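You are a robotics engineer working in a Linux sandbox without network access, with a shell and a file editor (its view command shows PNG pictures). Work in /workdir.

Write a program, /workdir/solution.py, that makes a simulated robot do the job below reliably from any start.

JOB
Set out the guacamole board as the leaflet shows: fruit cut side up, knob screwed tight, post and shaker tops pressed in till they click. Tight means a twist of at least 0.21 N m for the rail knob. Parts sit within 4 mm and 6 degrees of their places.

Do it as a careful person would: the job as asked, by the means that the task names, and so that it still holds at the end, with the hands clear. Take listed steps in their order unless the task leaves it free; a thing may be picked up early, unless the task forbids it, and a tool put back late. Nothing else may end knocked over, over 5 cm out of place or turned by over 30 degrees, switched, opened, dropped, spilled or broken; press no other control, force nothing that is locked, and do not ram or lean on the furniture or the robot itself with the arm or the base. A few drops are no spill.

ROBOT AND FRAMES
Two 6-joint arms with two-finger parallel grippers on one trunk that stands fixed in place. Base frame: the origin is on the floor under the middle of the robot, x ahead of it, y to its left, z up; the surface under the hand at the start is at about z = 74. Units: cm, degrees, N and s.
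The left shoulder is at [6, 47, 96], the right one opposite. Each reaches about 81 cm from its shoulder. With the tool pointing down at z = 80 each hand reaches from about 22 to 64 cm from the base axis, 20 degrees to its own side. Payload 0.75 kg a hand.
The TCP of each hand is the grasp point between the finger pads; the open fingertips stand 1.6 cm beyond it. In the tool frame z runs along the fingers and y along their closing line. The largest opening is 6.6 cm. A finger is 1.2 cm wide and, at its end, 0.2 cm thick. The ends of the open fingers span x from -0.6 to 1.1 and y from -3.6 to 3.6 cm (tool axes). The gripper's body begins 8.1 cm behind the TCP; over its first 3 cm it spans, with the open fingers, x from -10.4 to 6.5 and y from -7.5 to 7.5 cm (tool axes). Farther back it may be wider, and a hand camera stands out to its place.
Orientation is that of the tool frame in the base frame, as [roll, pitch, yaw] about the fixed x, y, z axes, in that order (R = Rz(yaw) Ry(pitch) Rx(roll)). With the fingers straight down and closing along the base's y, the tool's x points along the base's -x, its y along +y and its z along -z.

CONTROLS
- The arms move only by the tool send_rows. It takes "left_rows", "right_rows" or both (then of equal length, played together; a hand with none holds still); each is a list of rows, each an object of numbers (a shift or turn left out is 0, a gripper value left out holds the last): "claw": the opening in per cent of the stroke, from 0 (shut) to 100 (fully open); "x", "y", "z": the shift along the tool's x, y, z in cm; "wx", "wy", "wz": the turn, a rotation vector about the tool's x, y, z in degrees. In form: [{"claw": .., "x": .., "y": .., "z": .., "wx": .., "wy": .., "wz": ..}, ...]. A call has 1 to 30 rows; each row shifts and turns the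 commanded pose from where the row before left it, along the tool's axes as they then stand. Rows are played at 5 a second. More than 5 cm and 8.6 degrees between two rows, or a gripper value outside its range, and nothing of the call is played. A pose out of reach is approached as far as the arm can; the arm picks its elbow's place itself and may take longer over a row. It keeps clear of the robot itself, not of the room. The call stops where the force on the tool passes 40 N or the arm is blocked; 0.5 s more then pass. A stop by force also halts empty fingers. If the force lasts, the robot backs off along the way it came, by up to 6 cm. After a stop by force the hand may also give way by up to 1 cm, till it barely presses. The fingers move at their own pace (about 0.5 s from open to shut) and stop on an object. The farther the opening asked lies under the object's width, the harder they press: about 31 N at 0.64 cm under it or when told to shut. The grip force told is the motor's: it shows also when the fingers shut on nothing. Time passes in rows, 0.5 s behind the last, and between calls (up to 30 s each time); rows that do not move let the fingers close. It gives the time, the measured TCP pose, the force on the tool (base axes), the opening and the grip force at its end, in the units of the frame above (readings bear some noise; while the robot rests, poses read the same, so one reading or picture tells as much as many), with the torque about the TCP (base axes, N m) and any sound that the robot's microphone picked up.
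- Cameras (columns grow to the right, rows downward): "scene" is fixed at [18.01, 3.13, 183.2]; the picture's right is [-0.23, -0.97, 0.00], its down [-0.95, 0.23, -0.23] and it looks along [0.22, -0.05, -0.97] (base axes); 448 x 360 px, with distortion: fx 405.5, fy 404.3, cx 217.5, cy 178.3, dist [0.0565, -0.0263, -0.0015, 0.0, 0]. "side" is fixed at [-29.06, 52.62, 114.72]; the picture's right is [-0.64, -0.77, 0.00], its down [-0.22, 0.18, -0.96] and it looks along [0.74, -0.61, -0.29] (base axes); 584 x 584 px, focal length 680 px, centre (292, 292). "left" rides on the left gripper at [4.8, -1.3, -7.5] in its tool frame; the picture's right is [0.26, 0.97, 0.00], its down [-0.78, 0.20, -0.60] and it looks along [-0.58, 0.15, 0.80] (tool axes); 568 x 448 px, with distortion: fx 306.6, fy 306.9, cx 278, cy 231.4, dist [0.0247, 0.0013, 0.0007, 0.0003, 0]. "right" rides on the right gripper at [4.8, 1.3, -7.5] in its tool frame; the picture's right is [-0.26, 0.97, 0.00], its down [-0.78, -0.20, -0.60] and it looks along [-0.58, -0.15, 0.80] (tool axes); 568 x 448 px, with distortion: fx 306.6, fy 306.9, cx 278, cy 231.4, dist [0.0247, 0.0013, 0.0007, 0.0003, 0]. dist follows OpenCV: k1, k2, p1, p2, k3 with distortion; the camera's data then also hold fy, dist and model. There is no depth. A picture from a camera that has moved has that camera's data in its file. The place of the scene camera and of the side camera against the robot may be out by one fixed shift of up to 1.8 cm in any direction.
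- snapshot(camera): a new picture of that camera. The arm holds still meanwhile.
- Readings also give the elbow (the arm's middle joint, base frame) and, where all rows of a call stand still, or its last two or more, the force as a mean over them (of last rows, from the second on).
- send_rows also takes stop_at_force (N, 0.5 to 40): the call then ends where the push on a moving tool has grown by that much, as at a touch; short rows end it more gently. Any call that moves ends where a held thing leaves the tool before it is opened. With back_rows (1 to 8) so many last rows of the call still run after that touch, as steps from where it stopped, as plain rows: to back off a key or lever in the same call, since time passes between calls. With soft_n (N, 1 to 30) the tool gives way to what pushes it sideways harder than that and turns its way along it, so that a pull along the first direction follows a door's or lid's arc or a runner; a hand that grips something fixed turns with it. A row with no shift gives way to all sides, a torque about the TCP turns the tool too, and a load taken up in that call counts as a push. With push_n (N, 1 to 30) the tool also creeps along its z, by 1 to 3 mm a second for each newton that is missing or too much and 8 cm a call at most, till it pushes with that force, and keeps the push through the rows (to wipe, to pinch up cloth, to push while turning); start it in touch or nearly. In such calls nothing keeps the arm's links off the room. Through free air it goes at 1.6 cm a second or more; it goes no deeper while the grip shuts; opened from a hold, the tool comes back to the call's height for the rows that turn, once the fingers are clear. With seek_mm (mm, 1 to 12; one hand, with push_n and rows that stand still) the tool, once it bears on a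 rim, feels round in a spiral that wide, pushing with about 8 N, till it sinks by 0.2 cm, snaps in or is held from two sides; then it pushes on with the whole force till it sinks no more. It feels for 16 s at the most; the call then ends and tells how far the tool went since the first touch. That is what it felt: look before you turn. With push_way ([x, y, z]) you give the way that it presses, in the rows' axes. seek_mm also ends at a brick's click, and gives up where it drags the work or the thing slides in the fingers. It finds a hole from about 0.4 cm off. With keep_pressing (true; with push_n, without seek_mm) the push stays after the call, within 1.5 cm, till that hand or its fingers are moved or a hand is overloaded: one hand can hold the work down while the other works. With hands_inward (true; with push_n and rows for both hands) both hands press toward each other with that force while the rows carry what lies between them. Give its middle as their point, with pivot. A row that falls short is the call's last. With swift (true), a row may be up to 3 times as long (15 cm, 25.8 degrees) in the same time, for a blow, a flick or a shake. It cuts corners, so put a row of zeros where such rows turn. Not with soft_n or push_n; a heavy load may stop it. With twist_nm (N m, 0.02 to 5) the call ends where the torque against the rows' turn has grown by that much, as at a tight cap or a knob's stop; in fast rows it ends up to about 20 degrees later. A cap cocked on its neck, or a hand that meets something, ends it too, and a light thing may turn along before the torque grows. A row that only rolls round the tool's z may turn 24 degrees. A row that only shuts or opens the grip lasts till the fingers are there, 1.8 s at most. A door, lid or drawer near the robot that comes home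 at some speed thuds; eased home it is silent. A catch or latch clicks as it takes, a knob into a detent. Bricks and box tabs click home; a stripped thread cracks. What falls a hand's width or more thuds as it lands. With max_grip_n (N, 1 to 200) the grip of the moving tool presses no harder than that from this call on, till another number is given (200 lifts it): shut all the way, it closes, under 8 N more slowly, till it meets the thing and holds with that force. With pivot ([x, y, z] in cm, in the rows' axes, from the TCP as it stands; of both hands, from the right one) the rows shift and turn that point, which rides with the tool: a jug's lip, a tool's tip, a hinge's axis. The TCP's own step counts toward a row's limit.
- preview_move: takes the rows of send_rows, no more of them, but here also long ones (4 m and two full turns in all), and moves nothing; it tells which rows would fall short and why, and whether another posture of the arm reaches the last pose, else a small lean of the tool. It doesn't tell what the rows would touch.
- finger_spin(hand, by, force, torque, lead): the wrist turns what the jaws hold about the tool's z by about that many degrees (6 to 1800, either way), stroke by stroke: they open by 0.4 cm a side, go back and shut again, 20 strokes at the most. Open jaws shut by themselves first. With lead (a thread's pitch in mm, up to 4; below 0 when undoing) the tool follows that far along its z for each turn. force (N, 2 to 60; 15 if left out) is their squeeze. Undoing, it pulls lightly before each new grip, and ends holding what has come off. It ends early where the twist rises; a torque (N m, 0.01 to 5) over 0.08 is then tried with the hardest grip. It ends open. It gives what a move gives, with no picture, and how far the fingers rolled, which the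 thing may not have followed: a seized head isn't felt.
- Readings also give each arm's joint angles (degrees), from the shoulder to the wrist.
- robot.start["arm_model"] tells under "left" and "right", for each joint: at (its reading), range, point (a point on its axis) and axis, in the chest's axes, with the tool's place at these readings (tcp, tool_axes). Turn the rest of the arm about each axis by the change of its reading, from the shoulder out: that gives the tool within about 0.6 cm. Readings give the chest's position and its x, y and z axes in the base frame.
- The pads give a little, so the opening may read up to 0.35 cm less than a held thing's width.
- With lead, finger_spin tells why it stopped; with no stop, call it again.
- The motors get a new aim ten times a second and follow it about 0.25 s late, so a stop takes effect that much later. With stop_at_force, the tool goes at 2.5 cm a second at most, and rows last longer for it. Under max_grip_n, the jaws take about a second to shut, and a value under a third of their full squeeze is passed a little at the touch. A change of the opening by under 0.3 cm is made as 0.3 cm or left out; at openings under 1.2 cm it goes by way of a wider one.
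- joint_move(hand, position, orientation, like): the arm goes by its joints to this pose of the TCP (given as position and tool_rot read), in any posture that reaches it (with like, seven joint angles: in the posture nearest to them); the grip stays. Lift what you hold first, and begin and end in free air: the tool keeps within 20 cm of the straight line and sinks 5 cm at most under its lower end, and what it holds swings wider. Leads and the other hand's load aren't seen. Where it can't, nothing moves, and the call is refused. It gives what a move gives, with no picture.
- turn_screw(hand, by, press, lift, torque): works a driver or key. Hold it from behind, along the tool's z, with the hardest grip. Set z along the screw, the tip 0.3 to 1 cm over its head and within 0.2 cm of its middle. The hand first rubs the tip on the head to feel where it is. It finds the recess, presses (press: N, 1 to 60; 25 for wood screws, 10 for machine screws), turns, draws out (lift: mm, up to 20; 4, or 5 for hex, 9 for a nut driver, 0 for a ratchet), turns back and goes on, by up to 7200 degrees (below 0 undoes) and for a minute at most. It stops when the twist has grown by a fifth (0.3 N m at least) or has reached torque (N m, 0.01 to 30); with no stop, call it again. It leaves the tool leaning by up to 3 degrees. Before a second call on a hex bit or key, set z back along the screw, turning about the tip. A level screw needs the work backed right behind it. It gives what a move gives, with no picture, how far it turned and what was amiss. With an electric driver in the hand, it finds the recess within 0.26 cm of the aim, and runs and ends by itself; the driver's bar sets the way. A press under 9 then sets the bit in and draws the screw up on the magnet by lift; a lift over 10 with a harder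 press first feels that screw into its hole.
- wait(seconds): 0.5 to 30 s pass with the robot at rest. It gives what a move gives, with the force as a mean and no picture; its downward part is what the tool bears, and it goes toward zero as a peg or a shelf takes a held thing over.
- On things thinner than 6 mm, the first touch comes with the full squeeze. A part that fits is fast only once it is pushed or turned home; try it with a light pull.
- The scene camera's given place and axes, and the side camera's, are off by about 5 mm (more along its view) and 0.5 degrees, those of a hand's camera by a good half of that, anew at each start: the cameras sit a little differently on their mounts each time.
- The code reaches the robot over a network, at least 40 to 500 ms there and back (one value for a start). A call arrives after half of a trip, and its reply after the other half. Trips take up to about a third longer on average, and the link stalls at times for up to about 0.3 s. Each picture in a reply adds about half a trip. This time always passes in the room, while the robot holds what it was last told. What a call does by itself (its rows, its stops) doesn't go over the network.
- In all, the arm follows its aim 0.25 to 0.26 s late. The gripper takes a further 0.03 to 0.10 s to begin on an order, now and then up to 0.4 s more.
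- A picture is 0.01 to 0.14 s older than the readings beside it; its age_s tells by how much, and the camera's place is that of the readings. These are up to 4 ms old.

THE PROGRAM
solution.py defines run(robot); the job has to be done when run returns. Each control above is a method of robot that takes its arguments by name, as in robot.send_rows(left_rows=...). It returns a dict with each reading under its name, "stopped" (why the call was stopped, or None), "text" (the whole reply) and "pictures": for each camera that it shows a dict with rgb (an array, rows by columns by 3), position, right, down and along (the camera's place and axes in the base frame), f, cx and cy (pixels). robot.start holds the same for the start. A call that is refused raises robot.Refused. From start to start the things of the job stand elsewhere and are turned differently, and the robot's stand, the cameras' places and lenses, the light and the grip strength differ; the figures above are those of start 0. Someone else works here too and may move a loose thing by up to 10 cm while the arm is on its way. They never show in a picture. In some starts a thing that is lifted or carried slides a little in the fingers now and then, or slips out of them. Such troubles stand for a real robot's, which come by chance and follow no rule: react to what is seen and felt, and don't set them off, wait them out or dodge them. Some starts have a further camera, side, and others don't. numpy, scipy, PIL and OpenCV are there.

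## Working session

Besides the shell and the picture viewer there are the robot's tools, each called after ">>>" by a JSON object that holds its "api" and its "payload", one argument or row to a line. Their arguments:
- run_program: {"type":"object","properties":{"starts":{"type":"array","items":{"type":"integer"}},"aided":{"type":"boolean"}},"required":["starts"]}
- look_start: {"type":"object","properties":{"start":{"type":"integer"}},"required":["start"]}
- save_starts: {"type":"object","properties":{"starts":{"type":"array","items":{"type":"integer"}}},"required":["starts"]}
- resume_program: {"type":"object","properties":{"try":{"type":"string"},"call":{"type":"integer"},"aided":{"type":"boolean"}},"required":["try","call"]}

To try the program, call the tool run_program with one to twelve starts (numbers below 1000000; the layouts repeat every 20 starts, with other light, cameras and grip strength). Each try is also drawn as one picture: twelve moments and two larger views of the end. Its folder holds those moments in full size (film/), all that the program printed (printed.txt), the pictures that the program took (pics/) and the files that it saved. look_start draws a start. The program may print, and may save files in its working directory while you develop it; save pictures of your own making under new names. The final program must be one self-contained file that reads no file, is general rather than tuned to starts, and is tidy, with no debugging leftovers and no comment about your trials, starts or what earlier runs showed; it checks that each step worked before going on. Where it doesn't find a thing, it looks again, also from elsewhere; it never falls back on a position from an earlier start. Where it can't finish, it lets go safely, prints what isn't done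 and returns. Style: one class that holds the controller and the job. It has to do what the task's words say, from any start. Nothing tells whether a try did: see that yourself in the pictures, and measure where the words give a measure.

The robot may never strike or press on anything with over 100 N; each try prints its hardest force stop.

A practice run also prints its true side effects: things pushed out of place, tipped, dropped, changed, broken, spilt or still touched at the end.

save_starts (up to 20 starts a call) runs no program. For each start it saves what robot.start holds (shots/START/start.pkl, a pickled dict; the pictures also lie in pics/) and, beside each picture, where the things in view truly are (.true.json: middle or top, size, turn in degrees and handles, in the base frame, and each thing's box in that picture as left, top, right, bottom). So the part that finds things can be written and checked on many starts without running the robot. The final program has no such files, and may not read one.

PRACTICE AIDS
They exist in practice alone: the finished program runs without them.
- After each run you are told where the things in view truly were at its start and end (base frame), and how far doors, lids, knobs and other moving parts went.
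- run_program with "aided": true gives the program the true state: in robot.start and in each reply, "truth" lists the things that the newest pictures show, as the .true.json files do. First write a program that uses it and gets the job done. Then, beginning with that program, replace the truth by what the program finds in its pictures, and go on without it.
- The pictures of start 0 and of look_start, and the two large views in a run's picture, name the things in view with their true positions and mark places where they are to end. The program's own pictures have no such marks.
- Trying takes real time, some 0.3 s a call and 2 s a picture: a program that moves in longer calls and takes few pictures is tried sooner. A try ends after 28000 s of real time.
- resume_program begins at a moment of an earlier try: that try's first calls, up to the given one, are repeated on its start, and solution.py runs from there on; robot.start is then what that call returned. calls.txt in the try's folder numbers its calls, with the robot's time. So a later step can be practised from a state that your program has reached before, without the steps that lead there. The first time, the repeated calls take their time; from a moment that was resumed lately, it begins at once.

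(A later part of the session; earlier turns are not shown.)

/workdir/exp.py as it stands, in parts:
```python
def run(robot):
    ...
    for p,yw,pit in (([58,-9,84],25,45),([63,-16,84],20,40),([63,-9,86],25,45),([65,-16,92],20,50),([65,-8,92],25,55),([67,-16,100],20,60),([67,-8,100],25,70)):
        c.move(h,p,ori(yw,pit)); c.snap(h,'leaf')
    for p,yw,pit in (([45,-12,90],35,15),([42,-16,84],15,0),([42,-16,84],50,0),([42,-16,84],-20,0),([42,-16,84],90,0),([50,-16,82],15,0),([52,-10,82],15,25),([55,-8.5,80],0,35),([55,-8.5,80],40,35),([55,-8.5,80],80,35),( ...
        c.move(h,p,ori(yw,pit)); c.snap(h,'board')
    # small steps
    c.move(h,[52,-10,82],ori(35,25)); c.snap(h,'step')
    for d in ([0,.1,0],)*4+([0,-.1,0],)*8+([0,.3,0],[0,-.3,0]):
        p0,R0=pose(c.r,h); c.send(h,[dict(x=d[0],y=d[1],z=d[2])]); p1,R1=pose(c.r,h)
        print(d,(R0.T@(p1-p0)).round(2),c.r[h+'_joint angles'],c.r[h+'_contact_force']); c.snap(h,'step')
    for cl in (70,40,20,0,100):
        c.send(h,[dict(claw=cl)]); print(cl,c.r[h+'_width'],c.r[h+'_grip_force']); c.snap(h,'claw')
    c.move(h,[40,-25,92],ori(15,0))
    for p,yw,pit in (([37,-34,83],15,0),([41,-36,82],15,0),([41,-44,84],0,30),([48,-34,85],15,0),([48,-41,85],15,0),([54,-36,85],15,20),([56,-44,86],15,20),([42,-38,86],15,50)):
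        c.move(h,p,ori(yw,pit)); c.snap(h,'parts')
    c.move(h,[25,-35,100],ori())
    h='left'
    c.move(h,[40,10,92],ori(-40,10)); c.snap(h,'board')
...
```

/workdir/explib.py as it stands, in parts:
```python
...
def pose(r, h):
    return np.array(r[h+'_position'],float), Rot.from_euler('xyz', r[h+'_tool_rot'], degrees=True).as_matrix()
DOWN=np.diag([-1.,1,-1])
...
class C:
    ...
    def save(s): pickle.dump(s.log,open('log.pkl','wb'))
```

View /workdir/tmp/b.png

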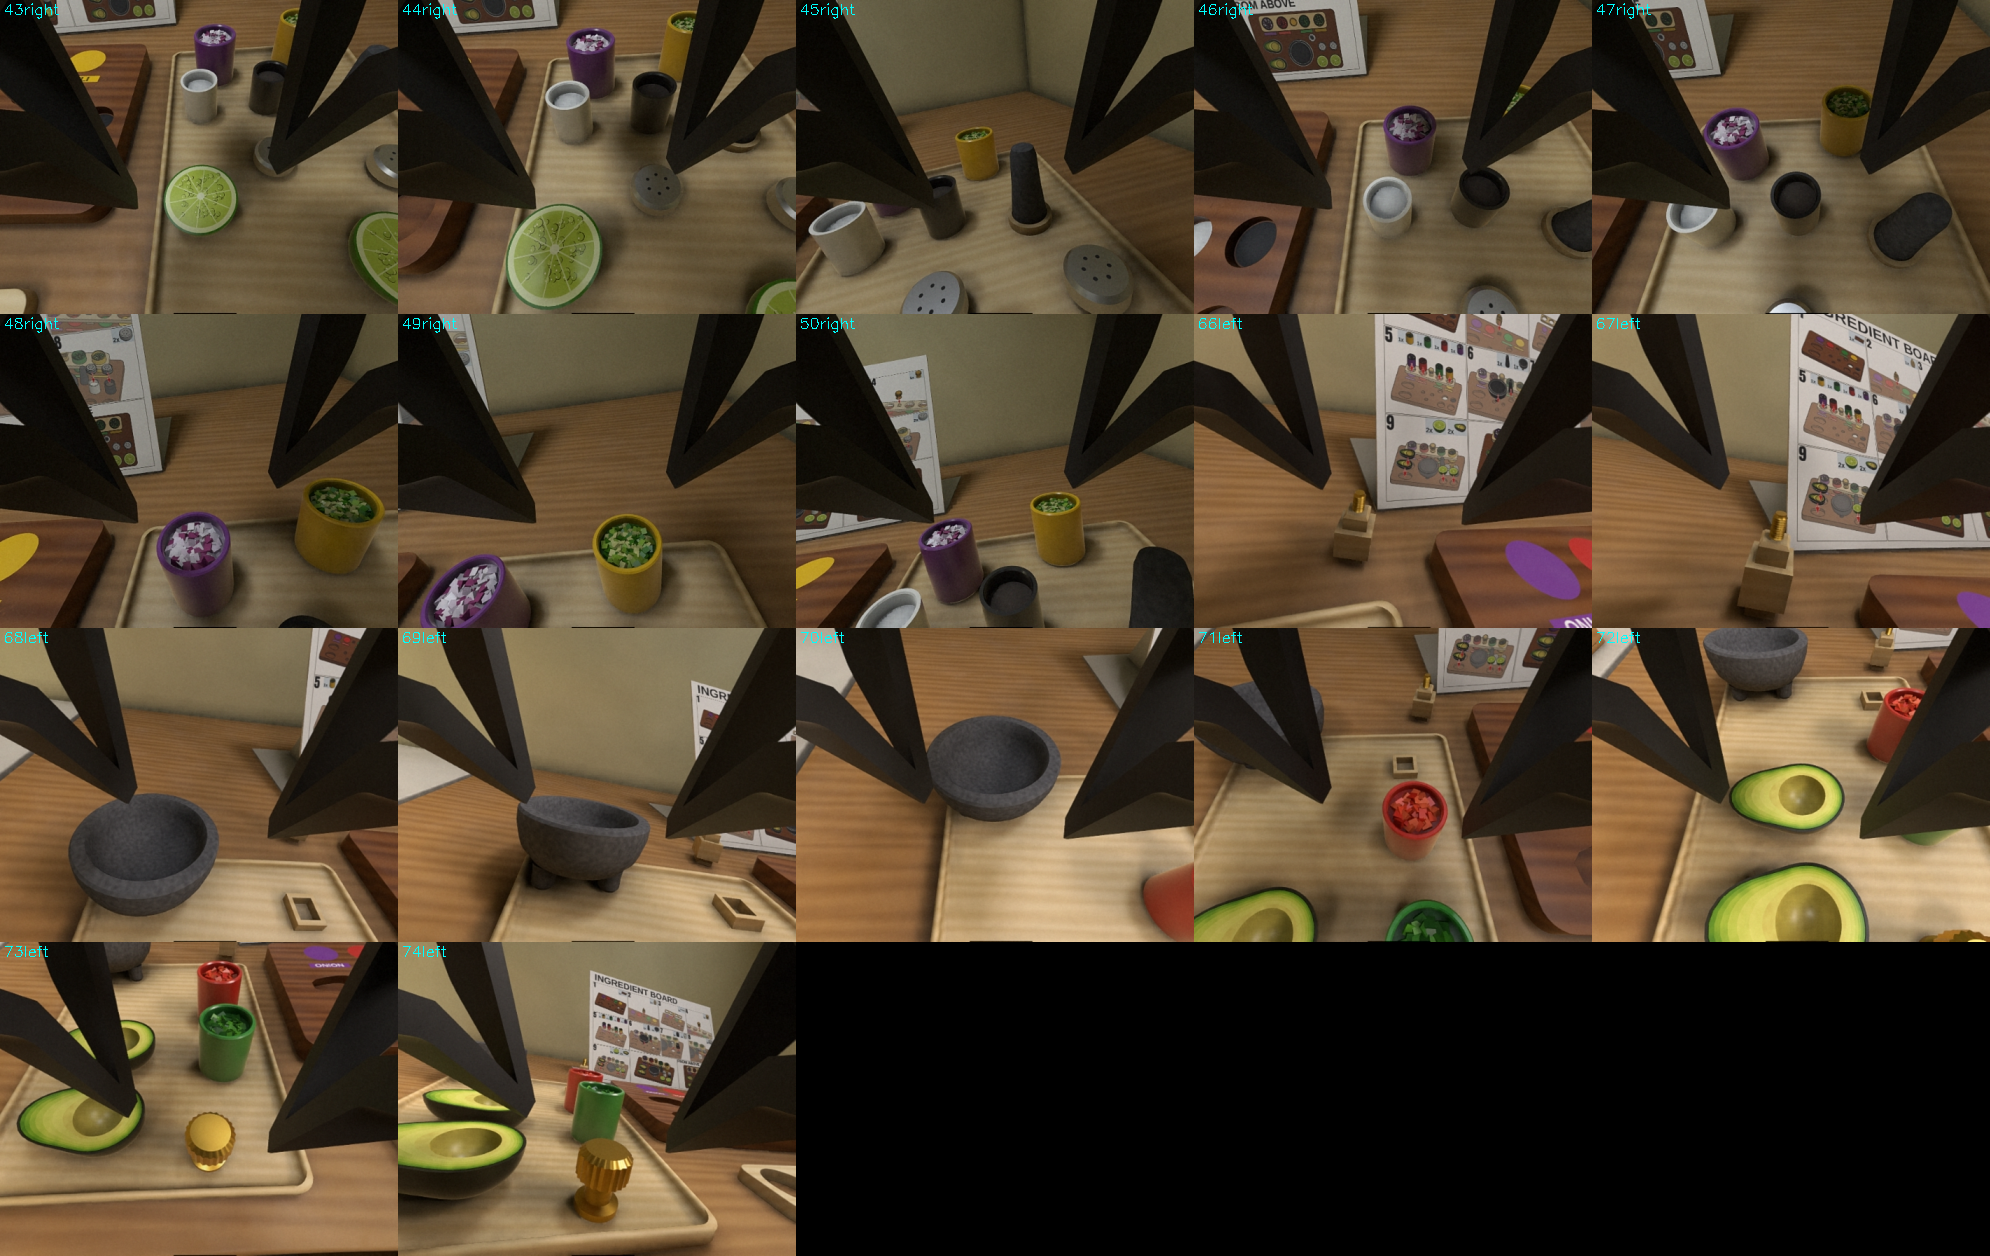

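View /workdir/tmp/a.png

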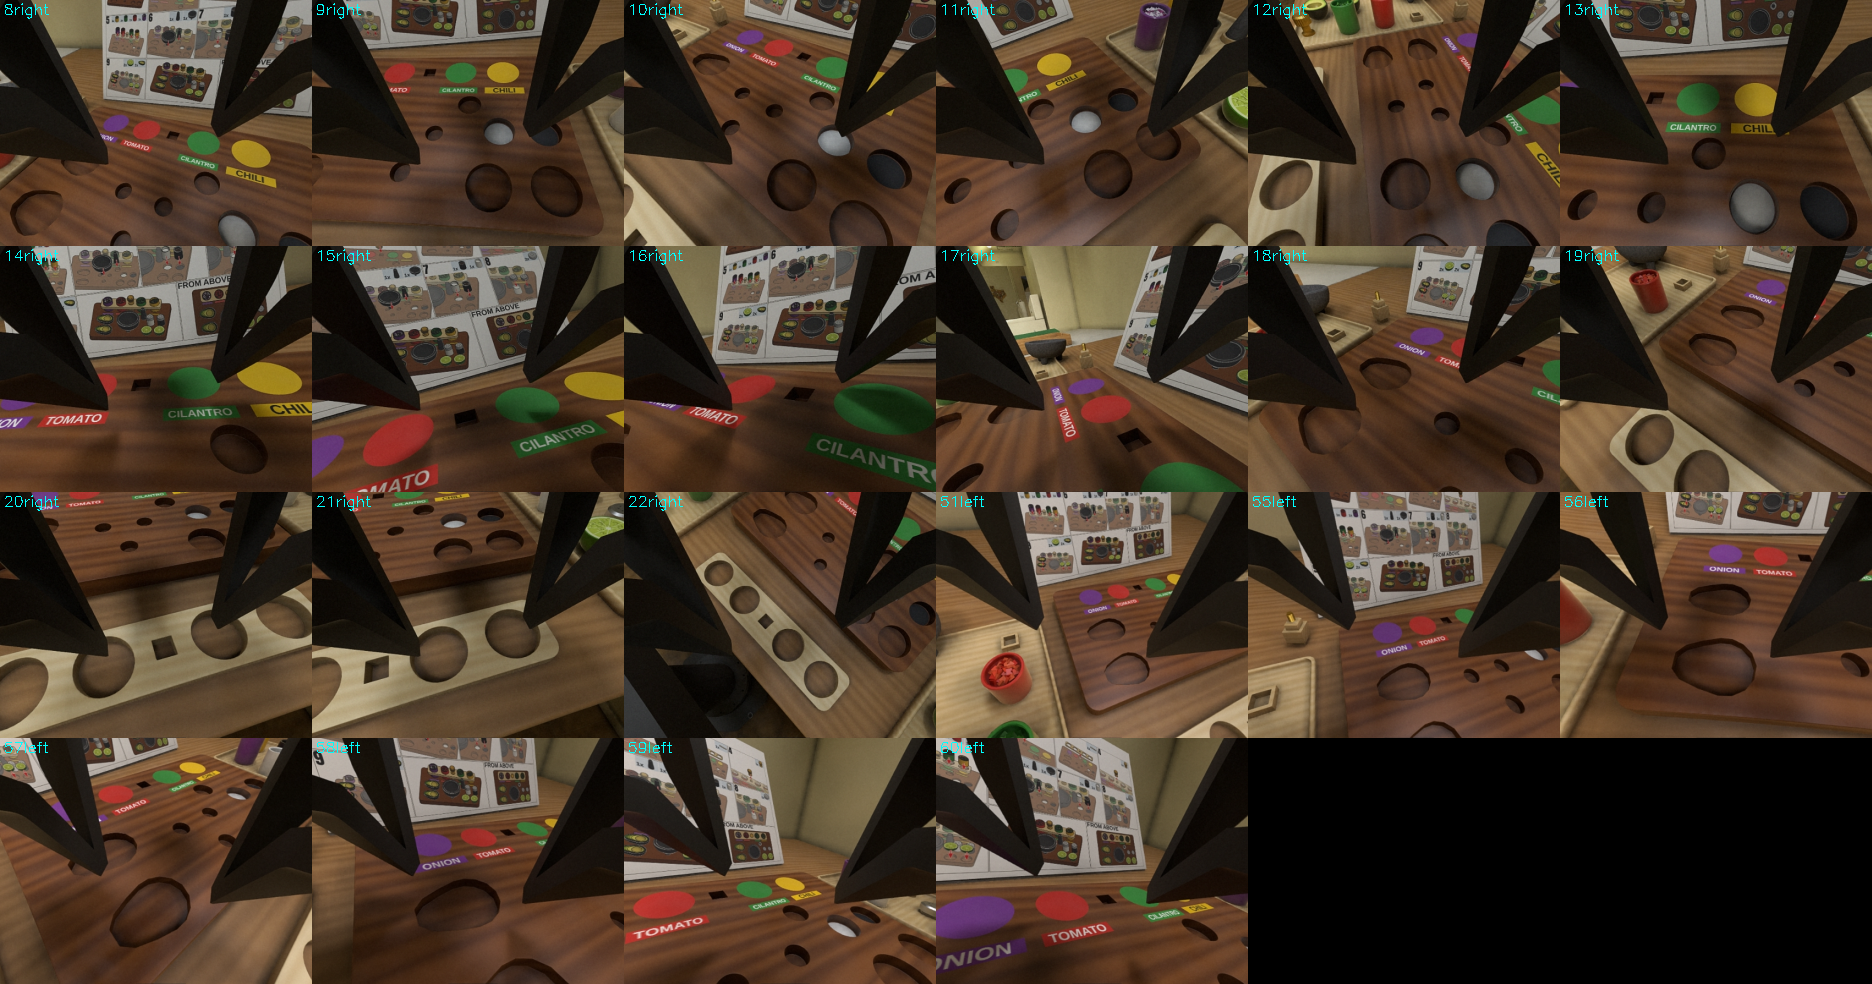

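```bash
cd /workdir; cat > tmp/rect.py <<'E'
import pickle,numpy as np,cv2
from PIL import Image
def proj(p,P):
    R=np.array([p['right'],p['down'],p['along']]); q=(P-p['position'])@R.T
    x=q[...,0]/q[...,2];y=q[...,1]/q[...,2]; k1,k2,p1,p2,k3=p.get('dist',[0]*5); r=x*x+y*y; g=1+k1*r+k2*r*r+k3*r**3
    return np.stack([p['f']*(x*g+2*p1*x*y+p2*(r+2*x*x))+p['cx'],p.get('fy',p['f'])*(y*g+p1*(r+2*y*y)+2*p2*x*y)+p['cy']],-1)
acc=[]
for s in (0,20,40,60):
    L=[l for l in pickle.load(open(f'runs/004_start{s}/log.pkl','rb')) if l[0]=='snap']
    p=L[-1][3]
    S=25
    X,Y=np.meshgrid(np.arange(14*S,-24*S,-1)/S,np.arange(20*S,-20*S,-1)/S,indexing='ij')
    a=np.radians(-2)
    P=np.stack([49.4+X*np.cos(a)-Y*np.sin(a),-8.3+X*np.sin(a)+Y*np.cos(a),np.where(X>-13,76.35,75.2)],-1)
    uv=proj(p,P).astype('f4'); acc.append(cv2.remap(p['rgb'],uv[...,0],uv[...,1],cv2.INTER_CUBIC))
    print(p['position'],p['f'])
im=acc[1].copy()
for k in range(-20,21,5):
    cv2.line(im,((20-k)*S,0),((20-k)*S,2000),(0,255,255),1); cv2.putText(im,str(k),((20-k)*S+2,12),0,.45,(255,255,255))
    cv2.line(im,(0,(14-k)*S),(2000,(14-k)*S),(0,255,255),1); cv2.putText(im,str(k),(2,(14-k)*S-2),0,.45,(255,255,255))
Image.fromarray(im).save('tmp/a.png')
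E
python3 tmp/rect.py
```

```text
[ 18.01   3.13 183.2 ] 405.5
[ 66.79 -22.76 181.35] 345.2
[ 46.01 -27.4  219.65] 446.1
[ 19.72  23.67 179.11] 363.3
```

View /workdir/tmp/a.png

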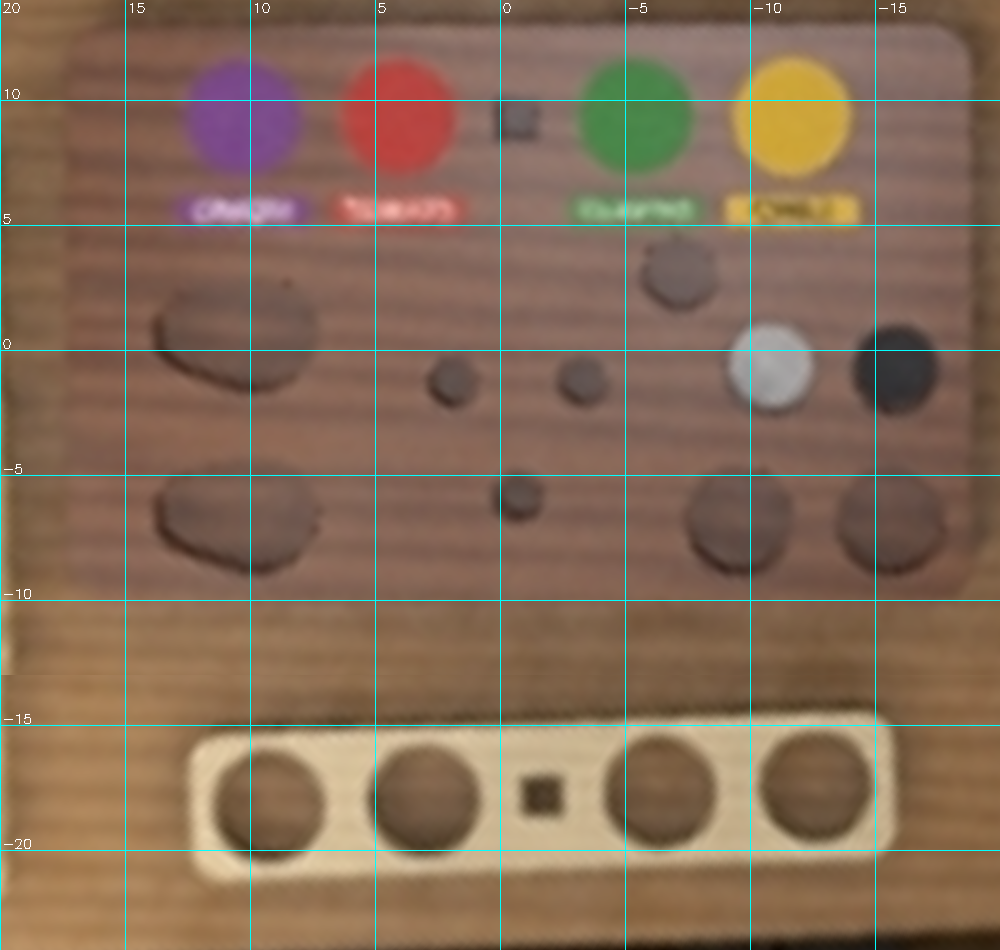

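```bash
cd /workdir; mkdir -p cal; cat > cal/vis.py <<'E'
import numpy as np, cv2, pickle
from scipy.spatial.transform import Rotation as Rot
def rv(v): return cv2.Rodrigues(np.radians(np.asarray(v,float)))[0]
def vr(R): return np.degrees(cv2.Rodrigues(R)[0].ravel())
def T(R=np.eye(3),p=(0,0,0)):
    M=np.eye(4);M[:3,:3]=R;M[:3,3]=p;return M
inv=np.linalg.inv
def ap(M,P): return P@M[:3,:3].T+M[:3,3]
def tool(r,h): return T(Rot.from_euler('xyz',r[h+'_tool_rot'],degrees=True).as_matrix(),r[h+'_position'])
def nudge(d,c): 
    R=rv(d[3:]); return T(R,c-R@c+d[:3])
class View:
    def __init__(s,p):
        s.p=p; s.rgb=p['rgb']; R=np.array([p['right'],p['down'],p['along']]).T
        u,_,v=np.linalg.svd(R); s.T=T(u@v,p['position'])
        L=np.log(cv2.GaussianBlur(s.rgb.astype('f4'),(0,0),0.8)+12)
        s.F=np.dstack([L.mean(2),1.2*(L[...,0]-L[...,1]),0.8*((L[...,0]+L[...,1])/2-L[...,2])])
        gx=cv2.Sobel(s.F,-1,1,0,scale=1/8);gy=cv2.Sobel(s.F,-1,0,1,scale=1/8)
        a,b,c=(gx*gx).sum(2),(gy*gy).sum(2),(gx*gy).sum(2)
        s.O=np.dstack([a-b,2*c])/(a+b+0.04**2)[...,None]
        s.H,s.W=s.rgb.shape[:2]
        s.free=np.ones((s.H,s.W),bool)
    def pix(s,q):
        p=s.p; z=np.maximum(q[...,2],0.3); x=q[...,0]/z;y=q[...,1]/z; k1,k2,p1,p2,k3=p.get('dist',[0]*5); r=np.minimum(x*x+y*y,2); g=1+k1*r+k2*r*r
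        return np.stack([p['f']*(x*g+2*p1*x*y+p2*(r+2*x*x))+p['cx'],p.get('fy',p['f'])*(y*g+p1*(r+2*y*y)+2*p2*x*y)+p['cy']],-1)-0.5
    def ok(s,uv):
        i=np.round(uv).astype(int); m=(i[:,0]>2)&(i[:,0]<s.W-3)&(i[:,1]>3)&(i[:,1]<s.H-3)
        m[m]=s.free[i[m,1],i[m,0]]; return m
    def curve(s,M,P,Tn):
        uv=s.pix(ap(M,P)); t=s.pix(ap(M,P+0.01*Tn))-uv; t/=np.linalg.norm(t,axis=1)[:,None]+1e-12
        return uv,np.stack([-t[:,1],t[:,0]],1)
    def edges(s,uv,n,w):
        k=np.arange(-w-1,w+1.01,0.5); q=(uv[:,None]+k[None,:,None]*n[:,None]).astype('f4')
        f=cv2.remap(s.F,q[...,0],q[...,1],cv2.INTER_CUBIC,borderMode=cv2.BORDER_REPLICATE)
        g=np.linalg.norm(f[:,2:]-f[:,:-2],axis=2); k=k[2:-2]
        a,b,c=g[:,:-2],g[:,1:-1],g[:,2:]
        sc=np.where((b>=a)&(b>=c),b/(b+0.08)*np.exp(-0.5*(k/(0.8*w))**2),0)
        j=sc.argmax(1); i=np.arange(len(j)); a,b,c=a[i,j],b[i,j],c[i,j]
        d=k[j]+0.25*(a-c)/np.minimum(a-2*b+c,-1e-9)
        wt=np.where(sc[i,j]>0,b*b/(b*b+0.05**2),0)
        return np.where(wt>0,d,0),wt
def circle(x,y,r,z=0,n=40):
    a=np.arange(n)*2*np.pi/n
    return np.stack([x+r*np.cos(a),y+r*np.sin(a),z+0*a],1),np.stack([-np.sin(a),np.cos(a),0*a],1)
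def line(a,b,n):
    a=np.array(a,float);b=np.array(b,float);t=(np.arange(n)+1)/(n+1)
    return a+t[:,None]*(b-a),np.tile((b-a)/np.linalg.norm(b-a),(n,1))
def cat(l): return np.vstack([a for a,b in l]),np.vstack([b for a,b in l])
def rect(x,y,a,b,z=0,na=5,nb=5,c=0):
    return cat([line((x-a+c,y+s*b,z),(x+a-c,y+s*b,z),na) for s in(1,-1)]+[line((x+s*a,y-b+c,z),(x+s*a,y+b-c,z),nb) for s in (1,-1)])
def draw(v,uv,sc=1,col=(0,255,255),im=None):
    if im is None: im=cv2.resize((255*(v.rgb/255.)**0.7).astype('u1'),None,fx=sc,fy=sc,interpolation=cv2.INTER_CUBIC)
    for p in uv:
        x,y=np.round((p+0.5)*sc-0.5).astype(int)
        if 0<=x<im.shape[1] and 0<=y<im.shape[0]: im[y:y+(2 if sc>1 else 1),x:x+(2 if sc>1 else 1)]=col
    return im
def tile(ims,cols,out='tmp/a.png'):
    from PIL import Image
    H=max(i.shape[0] for i in ims);W=max(i.shape[1] for i in ims); rows=(len(ims)+cols-1)//cols
    o=np.zeros((rows*H,cols*W,3),'u1')
    for k,i in enumerate(ims): o[k//cols*H:k//cols*H+i.shape[0],k%cols*W:k%cols*W+i.shape[1]]=i
    Image.fromarray(o).save(out)
def snaps(run): return [l for l in pickle.load(open(f'runs/{run}/log.pkl','rb')) if l[0]=='snap']
E
cat > cal/b1.py <<'E'
from vis import *
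AV=np.radians(np.arange(0,181,22.5))
G0=dict(dx=7.8,d1=4.75,d2=10.95,dr=2.3,lx=4.1,la=.6,lb=2.7,sq=.85,px=1.6,py=-6.45,pr=1.5,sx=-2.2,s1=-10.1,s2=-15.1,sr=1.8,ix=-8.3,i1=-8.9,i2=-14.9,ir=2.15,mx=-4.2,mR=3.,mr=1.,bx=11.5,by=18.,bz=0.,a1=-.9,a2=-8.1,ay=11.3,al=3.25,aw=2.25,ae=.2,af=0.)
def board(g):
    l=[]
    for y in (g['d1'],g['d2'],-g['d1'],-g['d2']): l+=[circle(g['dx'],y,g['dr']),rect(g['lx'],y,g['la'],g['lb'],0,2,10)]
    l+=[rect(g['dx'],0,g['sq'],g['sq']),circle(g['px'],g['py'],g['pr'],n=30)]
    l+=[circle(g['sx'],g[k],g['sr']) for k in('s1','s2')]+[circle(g['ix'],g[k],g['ir']) for k in('i1','i2')]
    l+=[circle(g['mx']+g['mR']*np.cos(a),g['mR']*np.sin(a),g['mr'],n=24) for a in np.radians([60,180,300])]
    l+=[rect(0,0,g['bx'],g['by'],g['bz'],25,40,2)]
    for k in('a1','a2'):
        t=np.arange(48)*2*np.pi/48
        f=lambda t:np.stack([g[k]+g['aw']*np.sin(t)*(1-g['ae']*np.cos(t)+g['af']*np.cos(t)**2),g['ay']+g['al']*np.cos(t),0*t],1)
        d=f(t+.01)-f(t-.01); l.append((f(t),d/np.linalg.norm(d,axis=1)[:,None]))
    return cat(l)
def fit(v,M,P,Tn,ws=(10,7,5,4,3,2,2),sig=(1,1,1,5,5,5)):
    M0=M; d=np.zeros(6); c=np.array([0,0,9.]); pr=1/np.array(sig,float)**2
    for w in ws:
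        M=nudge(d,c)@M0
        uv,n=v.curve(M,P,Tn); m=v.ok(uv); uv,n=uv[m],n[m]; e,wt=v.edges(uv,n,w)
        J=np.stack([((v.pix(ap(nudge(d+1e-3*np.eye(6)[k],c)@M0,P[m]))-uv)*n).sum(1)/1e-3 for k in range(6)],1)
        x=np.zeros(6)
        for it in range(6):
            r=e-J@x; W=wt/(1+(r/(w*(0.4 if it<2 else .2)))**2)**2
            x=np.linalg.solve((J.T*W)@J+np.diag(pr),(J.T*W)@e-pr*d)
        d=d+x
    r=e-J@x
    return nudge(d,c)@M0,(wt*(abs(r)<1)).mean(),m.sum()
def coarse(v,M,P,Tn,rng=45,rots=(-6,-4,-2,0,2,4,6),zs=(-.8,0,.8)):
    O=cv2.GaussianBlur(v.O*v.free[...,None],(0,0),2); O=cv2.copyMakeBorder(O,rng,rng,rng,rng,0)
    out=[]
    for ro in rots:
      for dz in zs:
        M1=T(rv([0,0,ro]),[0,0,dz])@M; uv,n=v.curve(M1,P,Tn); i=np.round(uv).astype(int)
        m=(i[:,0]>=0)&(i[:,0]<v.W)&(i[:,1]>=0)&(i[:,1]<v.H)
        S=0
        for (x,y),(a,b) in zip(i[m],n[m]): S=S+O[y:y+2*rng+1:2,x:x+2*rng+1:2]@np.array([a*a-b*b,2*a*b],'f4')
        y,x=np.unravel_index(S.argmax(),S.shape); out.append((S.max(),T(rv(np.degrees([-(2*y-rng)/340,(2*x-rng)/340,0])))@M1))
    return [m for s,m in sorted(out,key=lambda a:-a[0])[:5]]
def masks(L):
    o={}
    for h in('left','right'):
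        g=np.percentile([l[3]['rgb'][...,0].astype('f4')-l[3]['rgb'][...,2]*.7 for l in L if l[1]==h and l[2] in('board','parts')],70,axis=0)
        g=cv2.GaussianBlur(g,(0,0),1.5); o[h]=cv2.erode((g>0.55*np.median(g[20:130])).astype('u1'),np.ones((9,9)))>0
    return o
B=T(rv([0,0,-2]),[49.4,-8.3,76.35])
if __name__=='__main__':
  res={}
  for s in (0,20,40,60):
    L=snaps(f'004_start{s}'); mk=masks(L); ims=[]
    for i,l in enumerate(L):
        if l[2] not in('board','step'): continue
        v=View(l[3]); v.free=mk[l[1]]; P,Tn=board(G0)
        M,q,n=max([fit(v,M,P,Tn,ws=(14,10,10,7,7,5,4,3,2,2)) for M in coarse(v,inv(v.T)@B,P,Tn)],key=lambda a:a[1])
        res[s,i]=(M,q,n)
        ims.append(draw(v,v.pix(ap(M,P)))[::-1,::-1])
    print(s,[round(float(r[1]),2) for k,r in res.items() if k[0]==s])
  pickle.dump(res,open('cal/b1.pkl','wb'))
E
time python3 cal/b1.py
```

```text
0 [0.7, 0.69, 0.66, 0.62, 0.65, 0.65, 0.73, 0.64, 0.71, 0.7, 0.69, 0.73, 0.73, 0.65, 0.67, 0.71, 0.7, 0.69, 0.68, 0.73, 0.71, 0.7, 0.7, 0.7, 0.73, 0.7, 0.69, 0.71, 0.64, 0.7, 0.84, 0.79, 0.73, 0.74, 0.79, 0.79, 0.76]
20 [0.82, 0.8, 0.8, 0.78, 0.76, 0.74, 0.78, 0.8, 0.79, 0.79, 0.76, 0.79, 0.84, 0.79, 0.73, 0.75, 0.75, 0.77, 0.76, 0.79, 0.75, 0.77, 0.77, 0.77, 0.76, 0.76, 0.76, 0.76, 0.78, 0.76, 0.85, 0.81, 0.72, 0.81, 0.78, 0.82, 0.77]
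40 [0.74, 0.74, 0.72, 0.67, 0.67, 0.64, 0.75, 0.7, 0.72, 0.74, 0.69, 0.7, 0.74, 0.68, 0.71, 0.75, 0.75, 0.76, 0.76, 0.75, 0.74, 0.74, 0.72, 0.72, 0.75, 0.74, 0.74, 0.76, 0.72, 0.72, 0.77, 0.73, 0.68, 0.65, 0.68, 0.68, 0.71]
60 [0.82, 0.8, 0.78, 0.73, 0.73, 0.67, 0.76, 0.74, 0.81, 0.77, 0.73, 0.77, 0.81, 0.79, 0.75, 0.78, 0.72, 0.75, 0.75, 0.74, 0.76, 0.74, 0.74, 0.75, 0.75, 0.78, 0.77, 0.76, 0.77, 0.77, 0.88, 0.82, 0.75, 0.83, 0.83, 0.84, 0.82]
real	0m24.716s
user	0m24.281s
sys	0m0.464s
```

```bash
cd /workdir; cat > cal/b2.py <<'E'
from b1 import *
res=pickle.load(open('cal/b1.pkl','rb')); V={}; LL={}
for s in (0,20,40,60):
    L=snaps(f'004_start{s}'); mk=masks(L)
    for i,l in enumerate(L):
        if (s,i) in res:
            v=View(l[3]); del v.O; v.free=mk[l[1]]; V[s,i]=v; LL[s,i]=l
g=dict(G0); keys=[k for k in g if k not in('d2',)]
Ms={k:r[0] for k,r in res.items()}
c=np.array([0,0,9.])
for w in (4,3,3,2,2,2):
    P,Tn=board(g); dP=[(board({**g,k:g[k]+1e-3})[0]) for k in keys]
    A=np.eye(len(keys))*10;b=np.zeros(len(keys)); qs=[]
    for k,v in V.items():
        Ms[k],q,_=fit(v,Ms[k],P,Tn,ws=(w,w)); M=Ms[k]; qs.append(q)
        if LL[k][2]!='board': continue
        uv,n=v.curve(M,P,Tn); m=v.ok(uv); uv,n=uv[m],n[m]; e,wt=v.edges(uv,n,w); W=wt/(1+(e/(.4*w))**2)**2
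        Jp=np.stack([((v.pix(ap(nudge(1e-3*np.eye(6)[j],c)@M,P[m]))-uv)*n).sum(1)/1e-3 for j in range(6)],1)
        Jg=np.stack([((v.pix(ap(M,Q[m]))-uv)*n).sum(1)/1e-3 for Q in dP],1)
        S=np.linalg.solve((Jp.T*W)@Jp,(Jp.T*W)@np.c_[Jg,e]); X=np.c_[Jg,e]-Jp@S
        A+=(X[:,:-1].T*W)@X[:,:-1]; b+=(X[:,:-1].T*W)@X[:,-1]
    x=np.linalg.solve(A,b)
    for k,d in zip(keys,x): g[k]+=1.4*d
print(np.mean(qs),{k:round(float(a),3) for k,a in g.items()})
pickle.dump((g,Ms),open('cal/b2.pkl','wb'))
np.set_printoptions(suppress=True,precision=2,linewidth=200)
for k,v in V.items():
    l=LL[k]; h=l[1]; Tt=tool(l[4],h); true=B@inv(Ms[k])@inv(v.T)@Tt
    if k[0]==20: print(k[1],h[0],np.array(l[4][h+'_joint angles'])[[0,1,3,4,5,6]].round(0).astype(int),true[:3,3]-Tt[:3,3],vr(true[:3,:3]@Tt[:3,:3].T))
E
time python3 cal/b2.py
```

```text
0.8925309 {'dx': 7.856, 'd1': 4.729, 'd2': 10.95, 'dr': 2.33, 'lx': 4.142, 'la': 0.576, 'lb': 2.635, 'sq': 0.789, 'px': 1.592, 'py': -6.427, 'pr': 1.448, 'sx': -2.22, 's1': -10.027, 's2': -15.057, 'sr': 1.759, 'ix': -8.23, 'i1': -8.829, 'i2': -14.845, 'ir': 2.14, 'mx': -4.212, 'mR': 3.008, 'mr': 0.985, 'bx': 11.512, 'by': 18.073, 'bz': -0.007, 'a1': -0.798, 'a2': -8.01, 'ay': 11.307, 'al': 3.288, 'aw': 2.184, 'ae': 0.23, 'af': 0.099}
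8 r [42 29 82 -3 53  9] [-0.31 -0.22  0.02] [1.79 2.06 0.31]
9 r [41 31 86  0 62 25] [-0.39 -0.04  0.13] [2.44 2.27 0.14]
10 r [41 32 86  0 62 -8] [-0.42 -0.21  0.13] [2.36 2.24 0.03]
11 r [41 32 86  0 62 60] [-0.22  0.11  0.12] [2.53 2.11 0.03]
12 r [ 41  33  86   0  62 -48] [-0.35 -0.4   0.11] [ 2.16  2.08 -0.04]
13 r [35 46 65  0 70 19] [-0.31 -0.03  0.08] [2.72 2.05 0.45]
14 r [ 42  45  73 -17  42  38] [-0.15 -0.46 -0.2 ] [1.51 1.95 0.  ]
15 r [ 46  50  67 -37  43  69] [-0.07 -0.57 -0.47] [ 0.82  2.4  -0.36]
16 r [38 47 76  2 22 -4] [ 0.16 -0.67 -0.03] [ 1.09  1.19 -0.78]
17 r [ 30  51  64  38  46 -72] [ 0.39 -0.53  0.41] [ 2.32  0.46 -0.19]
18 r [48 46 66  0 55  0] [-0.23 -0.32  0.05] [1.75 2.2  0.39]
19 r [56 42 66  0 71  9] [-0.47 -0.23  0.18] [1.83 2.97 0.58]
20 r [58 34 92  0 54 59] [-0.37 -0.05  0.17] [ 1.73  2.63 -0.28]
21 r [ 53  24 110   0  46  53] [-0.35 -0.04  0.14] [ 1.7   2.29 -0.73]
22 r [56 31 78 -1 91 -4] [-0.66 -0.24  0.29] [2.24 3.66 0.38]
23 r [40 41 77 -2 37  5] [-0.1  -0.47  0.01] [ 1.57  1.6  -0.14]
24 r [40 42 77 -2 37  5] [-0.07 -0.48 -0.01] [ 1.53  1.58 -0.15]
25 r [40 42 77 -2 37  6] [-0.11 -0.48  0.01] [ 1.55  1.61 -0.16]
26 r [40 42 77 -2 37  6] [-0.1  -0.47 -0.01] [ 1.57  1.55 -0.14]
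27 r [40 42 77 -2 37  6] [-0.1  -0.47 -0.01] [ 1.54  1.63 -0.12]
28 r [40 42 77 -2 37  6] [-0.09 -0.47 -0.01] [ 1.57  1.61 -0.14]
29 r [40 42 76 -2 37  6] [-0.1  -0.47 -0.02] [ 1.54  1.57 -0.14]
30 r [40 42 76 -2 37  6] [-0.1  -0.47 -0.01] [ 1.54  1.62 -0.14]
31 r [40 42 76 -2 37  6] [-0.1  -0.47 -0.02] [ 1.52  1.59 -0.16]
32 r [40 42 76 -2 37  6] [-0.09 -0.48 -0.01] [ 1.54  1.61 -0.15]
33 r [40 42 76 -2 37  6] [-0.08 -0.49 -0.02] [ 1.54  1.59 -0.14]
34 r [40 42 76 -2 37  5] [-0.08 -0.51 -0.01] [ 1.58  1.57 -0.11]
35 r [40 42 76 -2 37  5] [-0.09 -0.48 -0.01] [ 1.56  1.56 -0.15]
36 r [40 42 76 -2 37  5] [-0.09 -0.48 -0.01] [ 1.6   1.51 -0.12]
37 r [40 42 76 -2 37  5] [-0.08 -0.48 -0.02] [ 1.59  1.54 -0.13]
51 l [48 25 82 -2 64  9] [-0.33  0.22  0.23] [-0.9   2.18  2.13]
55 l [48 37 68 -4 58  9] [-0.28  0.27  0.08] [-1.05  2.1   2.06]
56 l [52 50 57 -3 69 37] [-0.32  0.14  0.1 ] [-0.88  1.91  2.17]
57 l [51 50 58  1 67 -9] [-0.36  0.32  0.15] [-0.74  1.92  2.26]
58 l [46 48 64  0 48  0] [-0.22  0.37  0.05] [-1.03  1.97  2.28]
59 l [54 51 60  0 29  0] [ 0.07  0.42 -0.04] [-0.89  2.23  2.23]
60 l [48 53 60 -3 26  4] [ 0.06  0.51 -0.07] [-1.21  2.12  2.15]
real	0m7.761s
user	0m7.180s
sys	0m0.674s
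```

```bash
cd /workdir; cat > cal/k1.py <<'E'
from b1 import *
np.set_printoptions(suppress=True,precision=2,linewidth=200)
g,Ms=pickle.load(open('cal/b2.pkl','rb'))
AM=pickle.load(open('shots/0/start.pkl','rb'))['arm_model']
def fk(h,q):
    m=AM[h]; M=T(p=[0,0,96]); ax=[];pt=[]
    for j in (0,1,3,4,5,6):
        a=np.array(m['axis'][j]);p=np.array(m['point'][j]); ax.append(M[:3,:3]@a); pt.append(ap(M,p))
        M=M@nudge(np.r_[0,0,0,a*(q[j]-m['at'][j])],p)
    return M@T(np.array(m['tool_axes']).T,m['tcp']),np.array(ax),np.array(pt)
def feats(h,q,Tt):
    F,ax,pt=fk(h,q); p=Tt[:3,3]; R=Tt[:3,:3]
    J=np.c_[np.radians(np.cross(ax,p-pt)),ax].T
    ms=[(1,(pt[1]+pt[2])/2,.8),(2,(pt[2]+pt[4])/2,.75),(5,p-11*R[:,2]-1*R[:,0],.9)]
    tau=np.array([sum(m*np.cross(c-pt[j],[0,0,-.098])@ax[j] for k,c,m in ms if k>=j) for j in range(6)])
    cam=np.zeros((6,6));cam[:3,:3]=R;cam[3:,3:]=R
    return dict(off=J,flex=(J*tau)[:,1:5],cam=cam,w=np.eye(6)[:,:3],wr=np.eye(6)[:,3:],sg=(J*np.tanh(tau/.1))[:,3:]),tau
if __name__=='__main__':
  D={}
  for s in (0,20,40,60):
    L=snaps(f'004_start{s}')
    for h in('right','left'):
        A=[];b=[]
        for (s1,i),M in Ms.items():
            l=L[i]
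            if s1!=s or l[1]!=h or 23<i<38: continue
            Tt=tool(l[4],h); v=View(l[3]); true=B@inv(M)@inv(v.T)@Tt
            A.append(feats(h,l[4][h+'_joint angles'],Tt)[0]); b.append(np.r_[true[:3,3]-Tt[:3,3],vr(true[:3,:3]@Tt[:3,:3].T)])
        b=np.array(b); print(s,h,'mean',b.mean(0),'sd',b.std(0))
        for ks in (['off','cam','w'],['off','flex','cam','w']):
            W=np.tile([1,1,1,.4,.4,.4],len(b)); X=np.vstack([np.hstack([a[k] for k in ks]) for a in A])
            x=np.linalg.solve((X.T*W*W)@X+np.eye(X.shape[1])*.03**2,(X.T*W*W)@b.ravel()); r=(b.ravel()-X@x).reshape(-1,6)
            print('  ',r.std(0),x if h=='right' and 'flex' in ks else '')
E
python3 cal/k1.py
```

```text
0 right mean [-0.24 -0.57  0.69  1.93  2.04 -0.42] sd [0.24 0.31 0.23 0.51 0.67 0.41]
   [0.03 0.03 0.04 0.09 0.09 0.08] 
   [0.03 0.03 0.04 0.09 0.08 0.08] [-0.88  0.02  0.29  3.61 -0.08 -1.14  0.02 -0.1  -0.02 -0.06  0.38 -0.01 -0.58  0.05 -0.03 -1.08  0.21 -0.44  0.38]
0 left mean [ 0.28  0.19 -0.2  -0.96  1.84  2.09] sd [0.2  0.07 0.06 0.17 0.12 0.09]
   [0.02 0.04 0.03 0.05 0.12 0.07] 
   [0.01 0.03 0.02 0.06 0.12 0.06] 
20 right mean [-0.24 -0.27  0.07  1.91  2.14 -0.01] sd [0.24 0.22 0.19 0.51 0.68 0.38]
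   [0.03 0.03 0.04 0.06 0.06 0.07] 
   [0.02 0.03 0.03 0.06 0.06 0.07] [-0.81 -0.48  0.47  3.47  0.02 -1.29  0.05 -0.12 -0.16 -0.02  0.27  0.22  0.05 -0.17  0.22 -1.18  0.2  -0.43  0.13]
20 left mean [-0.2   0.32  0.07 -0.96  2.06  2.18] sd [0.17 0.12 0.1  0.14 0.12 0.07]
   [0.02 0.04 0.02 0.03 0.1  0.06] 
   [0.02 0.03 0.02 0.03 0.1  0.06] 
40 right mean [-0.11 -0.4   0.41  1.78  2.17 -0.13] sd [0.2  0.25 0.19 0.51 0.7  0.4 ]
   [0.03 0.03 0.04 0.07 0.08 0.08] 
   [0.03 0.03 0.03 0.07 0.08 0.07] [-0.86 -0.45  0.5   3.56 -0.06 -1.06  0.05 -0.1   0.02 -0.01  0.17  0.08 -0.28  0.04  0.25 -1.42  0.26 -0.42  0.2 ]
40 left mean [ 0.07  0.45  0.24 -0.6   2.04  2.06] sd [0.14 0.13 0.11 0.13 0.15 0.11]
   [0.01 0.04 0.04 0.09 0.17 0.08] 
   [0.01 0.04 0.03 0.08 0.16 0.07] 
60 right mean [ 0.06 -0.46  0.18  2.11  1.92 -0.1 ] sd [0.24 0.22 0.17 0.52 0.66 0.38]
   [0.03 0.03 0.04 0.07 0.08 0.06] 
   [0.02 0.03 0.04 0.06 0.07 0.05] [-0.81 -0.6   0.62  3.56 -0.09 -1.22  0.06 -0.17 -0.14  0.12  0.07 -0.1  -0.02 -0.11 -0.03 -1.21  0.2  -0.49  0.13]
60 left mean [-0.05  0.72  0.37 -0.86  1.85  2.27] sd [0.14 0.17 0.16 0.15 0.13 0.06]
   [0.02 0.05 0.03 0.04 0.09 0.07] 
   [0.02 0.04 0.03 0.05 0.1  0.06] 
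```

```bash
cd /workdir
cat > tmp/f.py <<'E'
import sys; sys.path.insert(0,'cal')
from vis import *
L=snaps('004_start20'); ims=[]
for i in (61,63,65):
    l=L[i]; v=View(l[3]); h=l[1]; M=inv(v.T)@tool(l[4],h); w=l[4][h+'_width']
    im=cv2.resize(np.clip(330*(v.rgb/255.)**0.55,0,255).astype('u1'),None,fx=1.5,fy=1.5,interpolation=cv2.INTER_CUBIC)
    for s in (1,-1):
        for x in (-1,0,1): draw(v,v.pix(ap(M,np.array([[x,s*w/2,z] for z in np.arange(-5,2.1,1)]))),1.5,(0,255,255) if x else (255,0,0),im)
    ims.append(im)
l=L[38];v=View(l[3]);ims.append(cv2.resize(np.clip(330*(v.rgb/255.)**0.55,0,255).astype('u1'),None,fx=1.5,fy=1.5,interpolation=cv2.INTER_CUBIC))
tile(ims,2)
np.set_printoptions(suppress=True,precision=4)
for h in('left','right'): print(np.mean([inv(tool(l[4],h))@View(l[3]).T for l in L if l[1]==h],0))
E
python3 tmp/f.py
```

```text
[[ 0.254  -0.7759 -0.5774  4.7366]
 [ 0.9672  0.2043  0.151  -1.1973]
 [ 0.0008 -0.5968  0.8024 -7.3577]
 [ 0.      0.      0.      1.    ]]
[[-0.2573 -0.7753 -0.5768  4.8037]
 [ 0.9663 -0.2065 -0.1535  1.2458]
 [-0.0001 -0.5969  0.8023 -7.4966]
 [ 0.      0.      0.      1.    ]]
```

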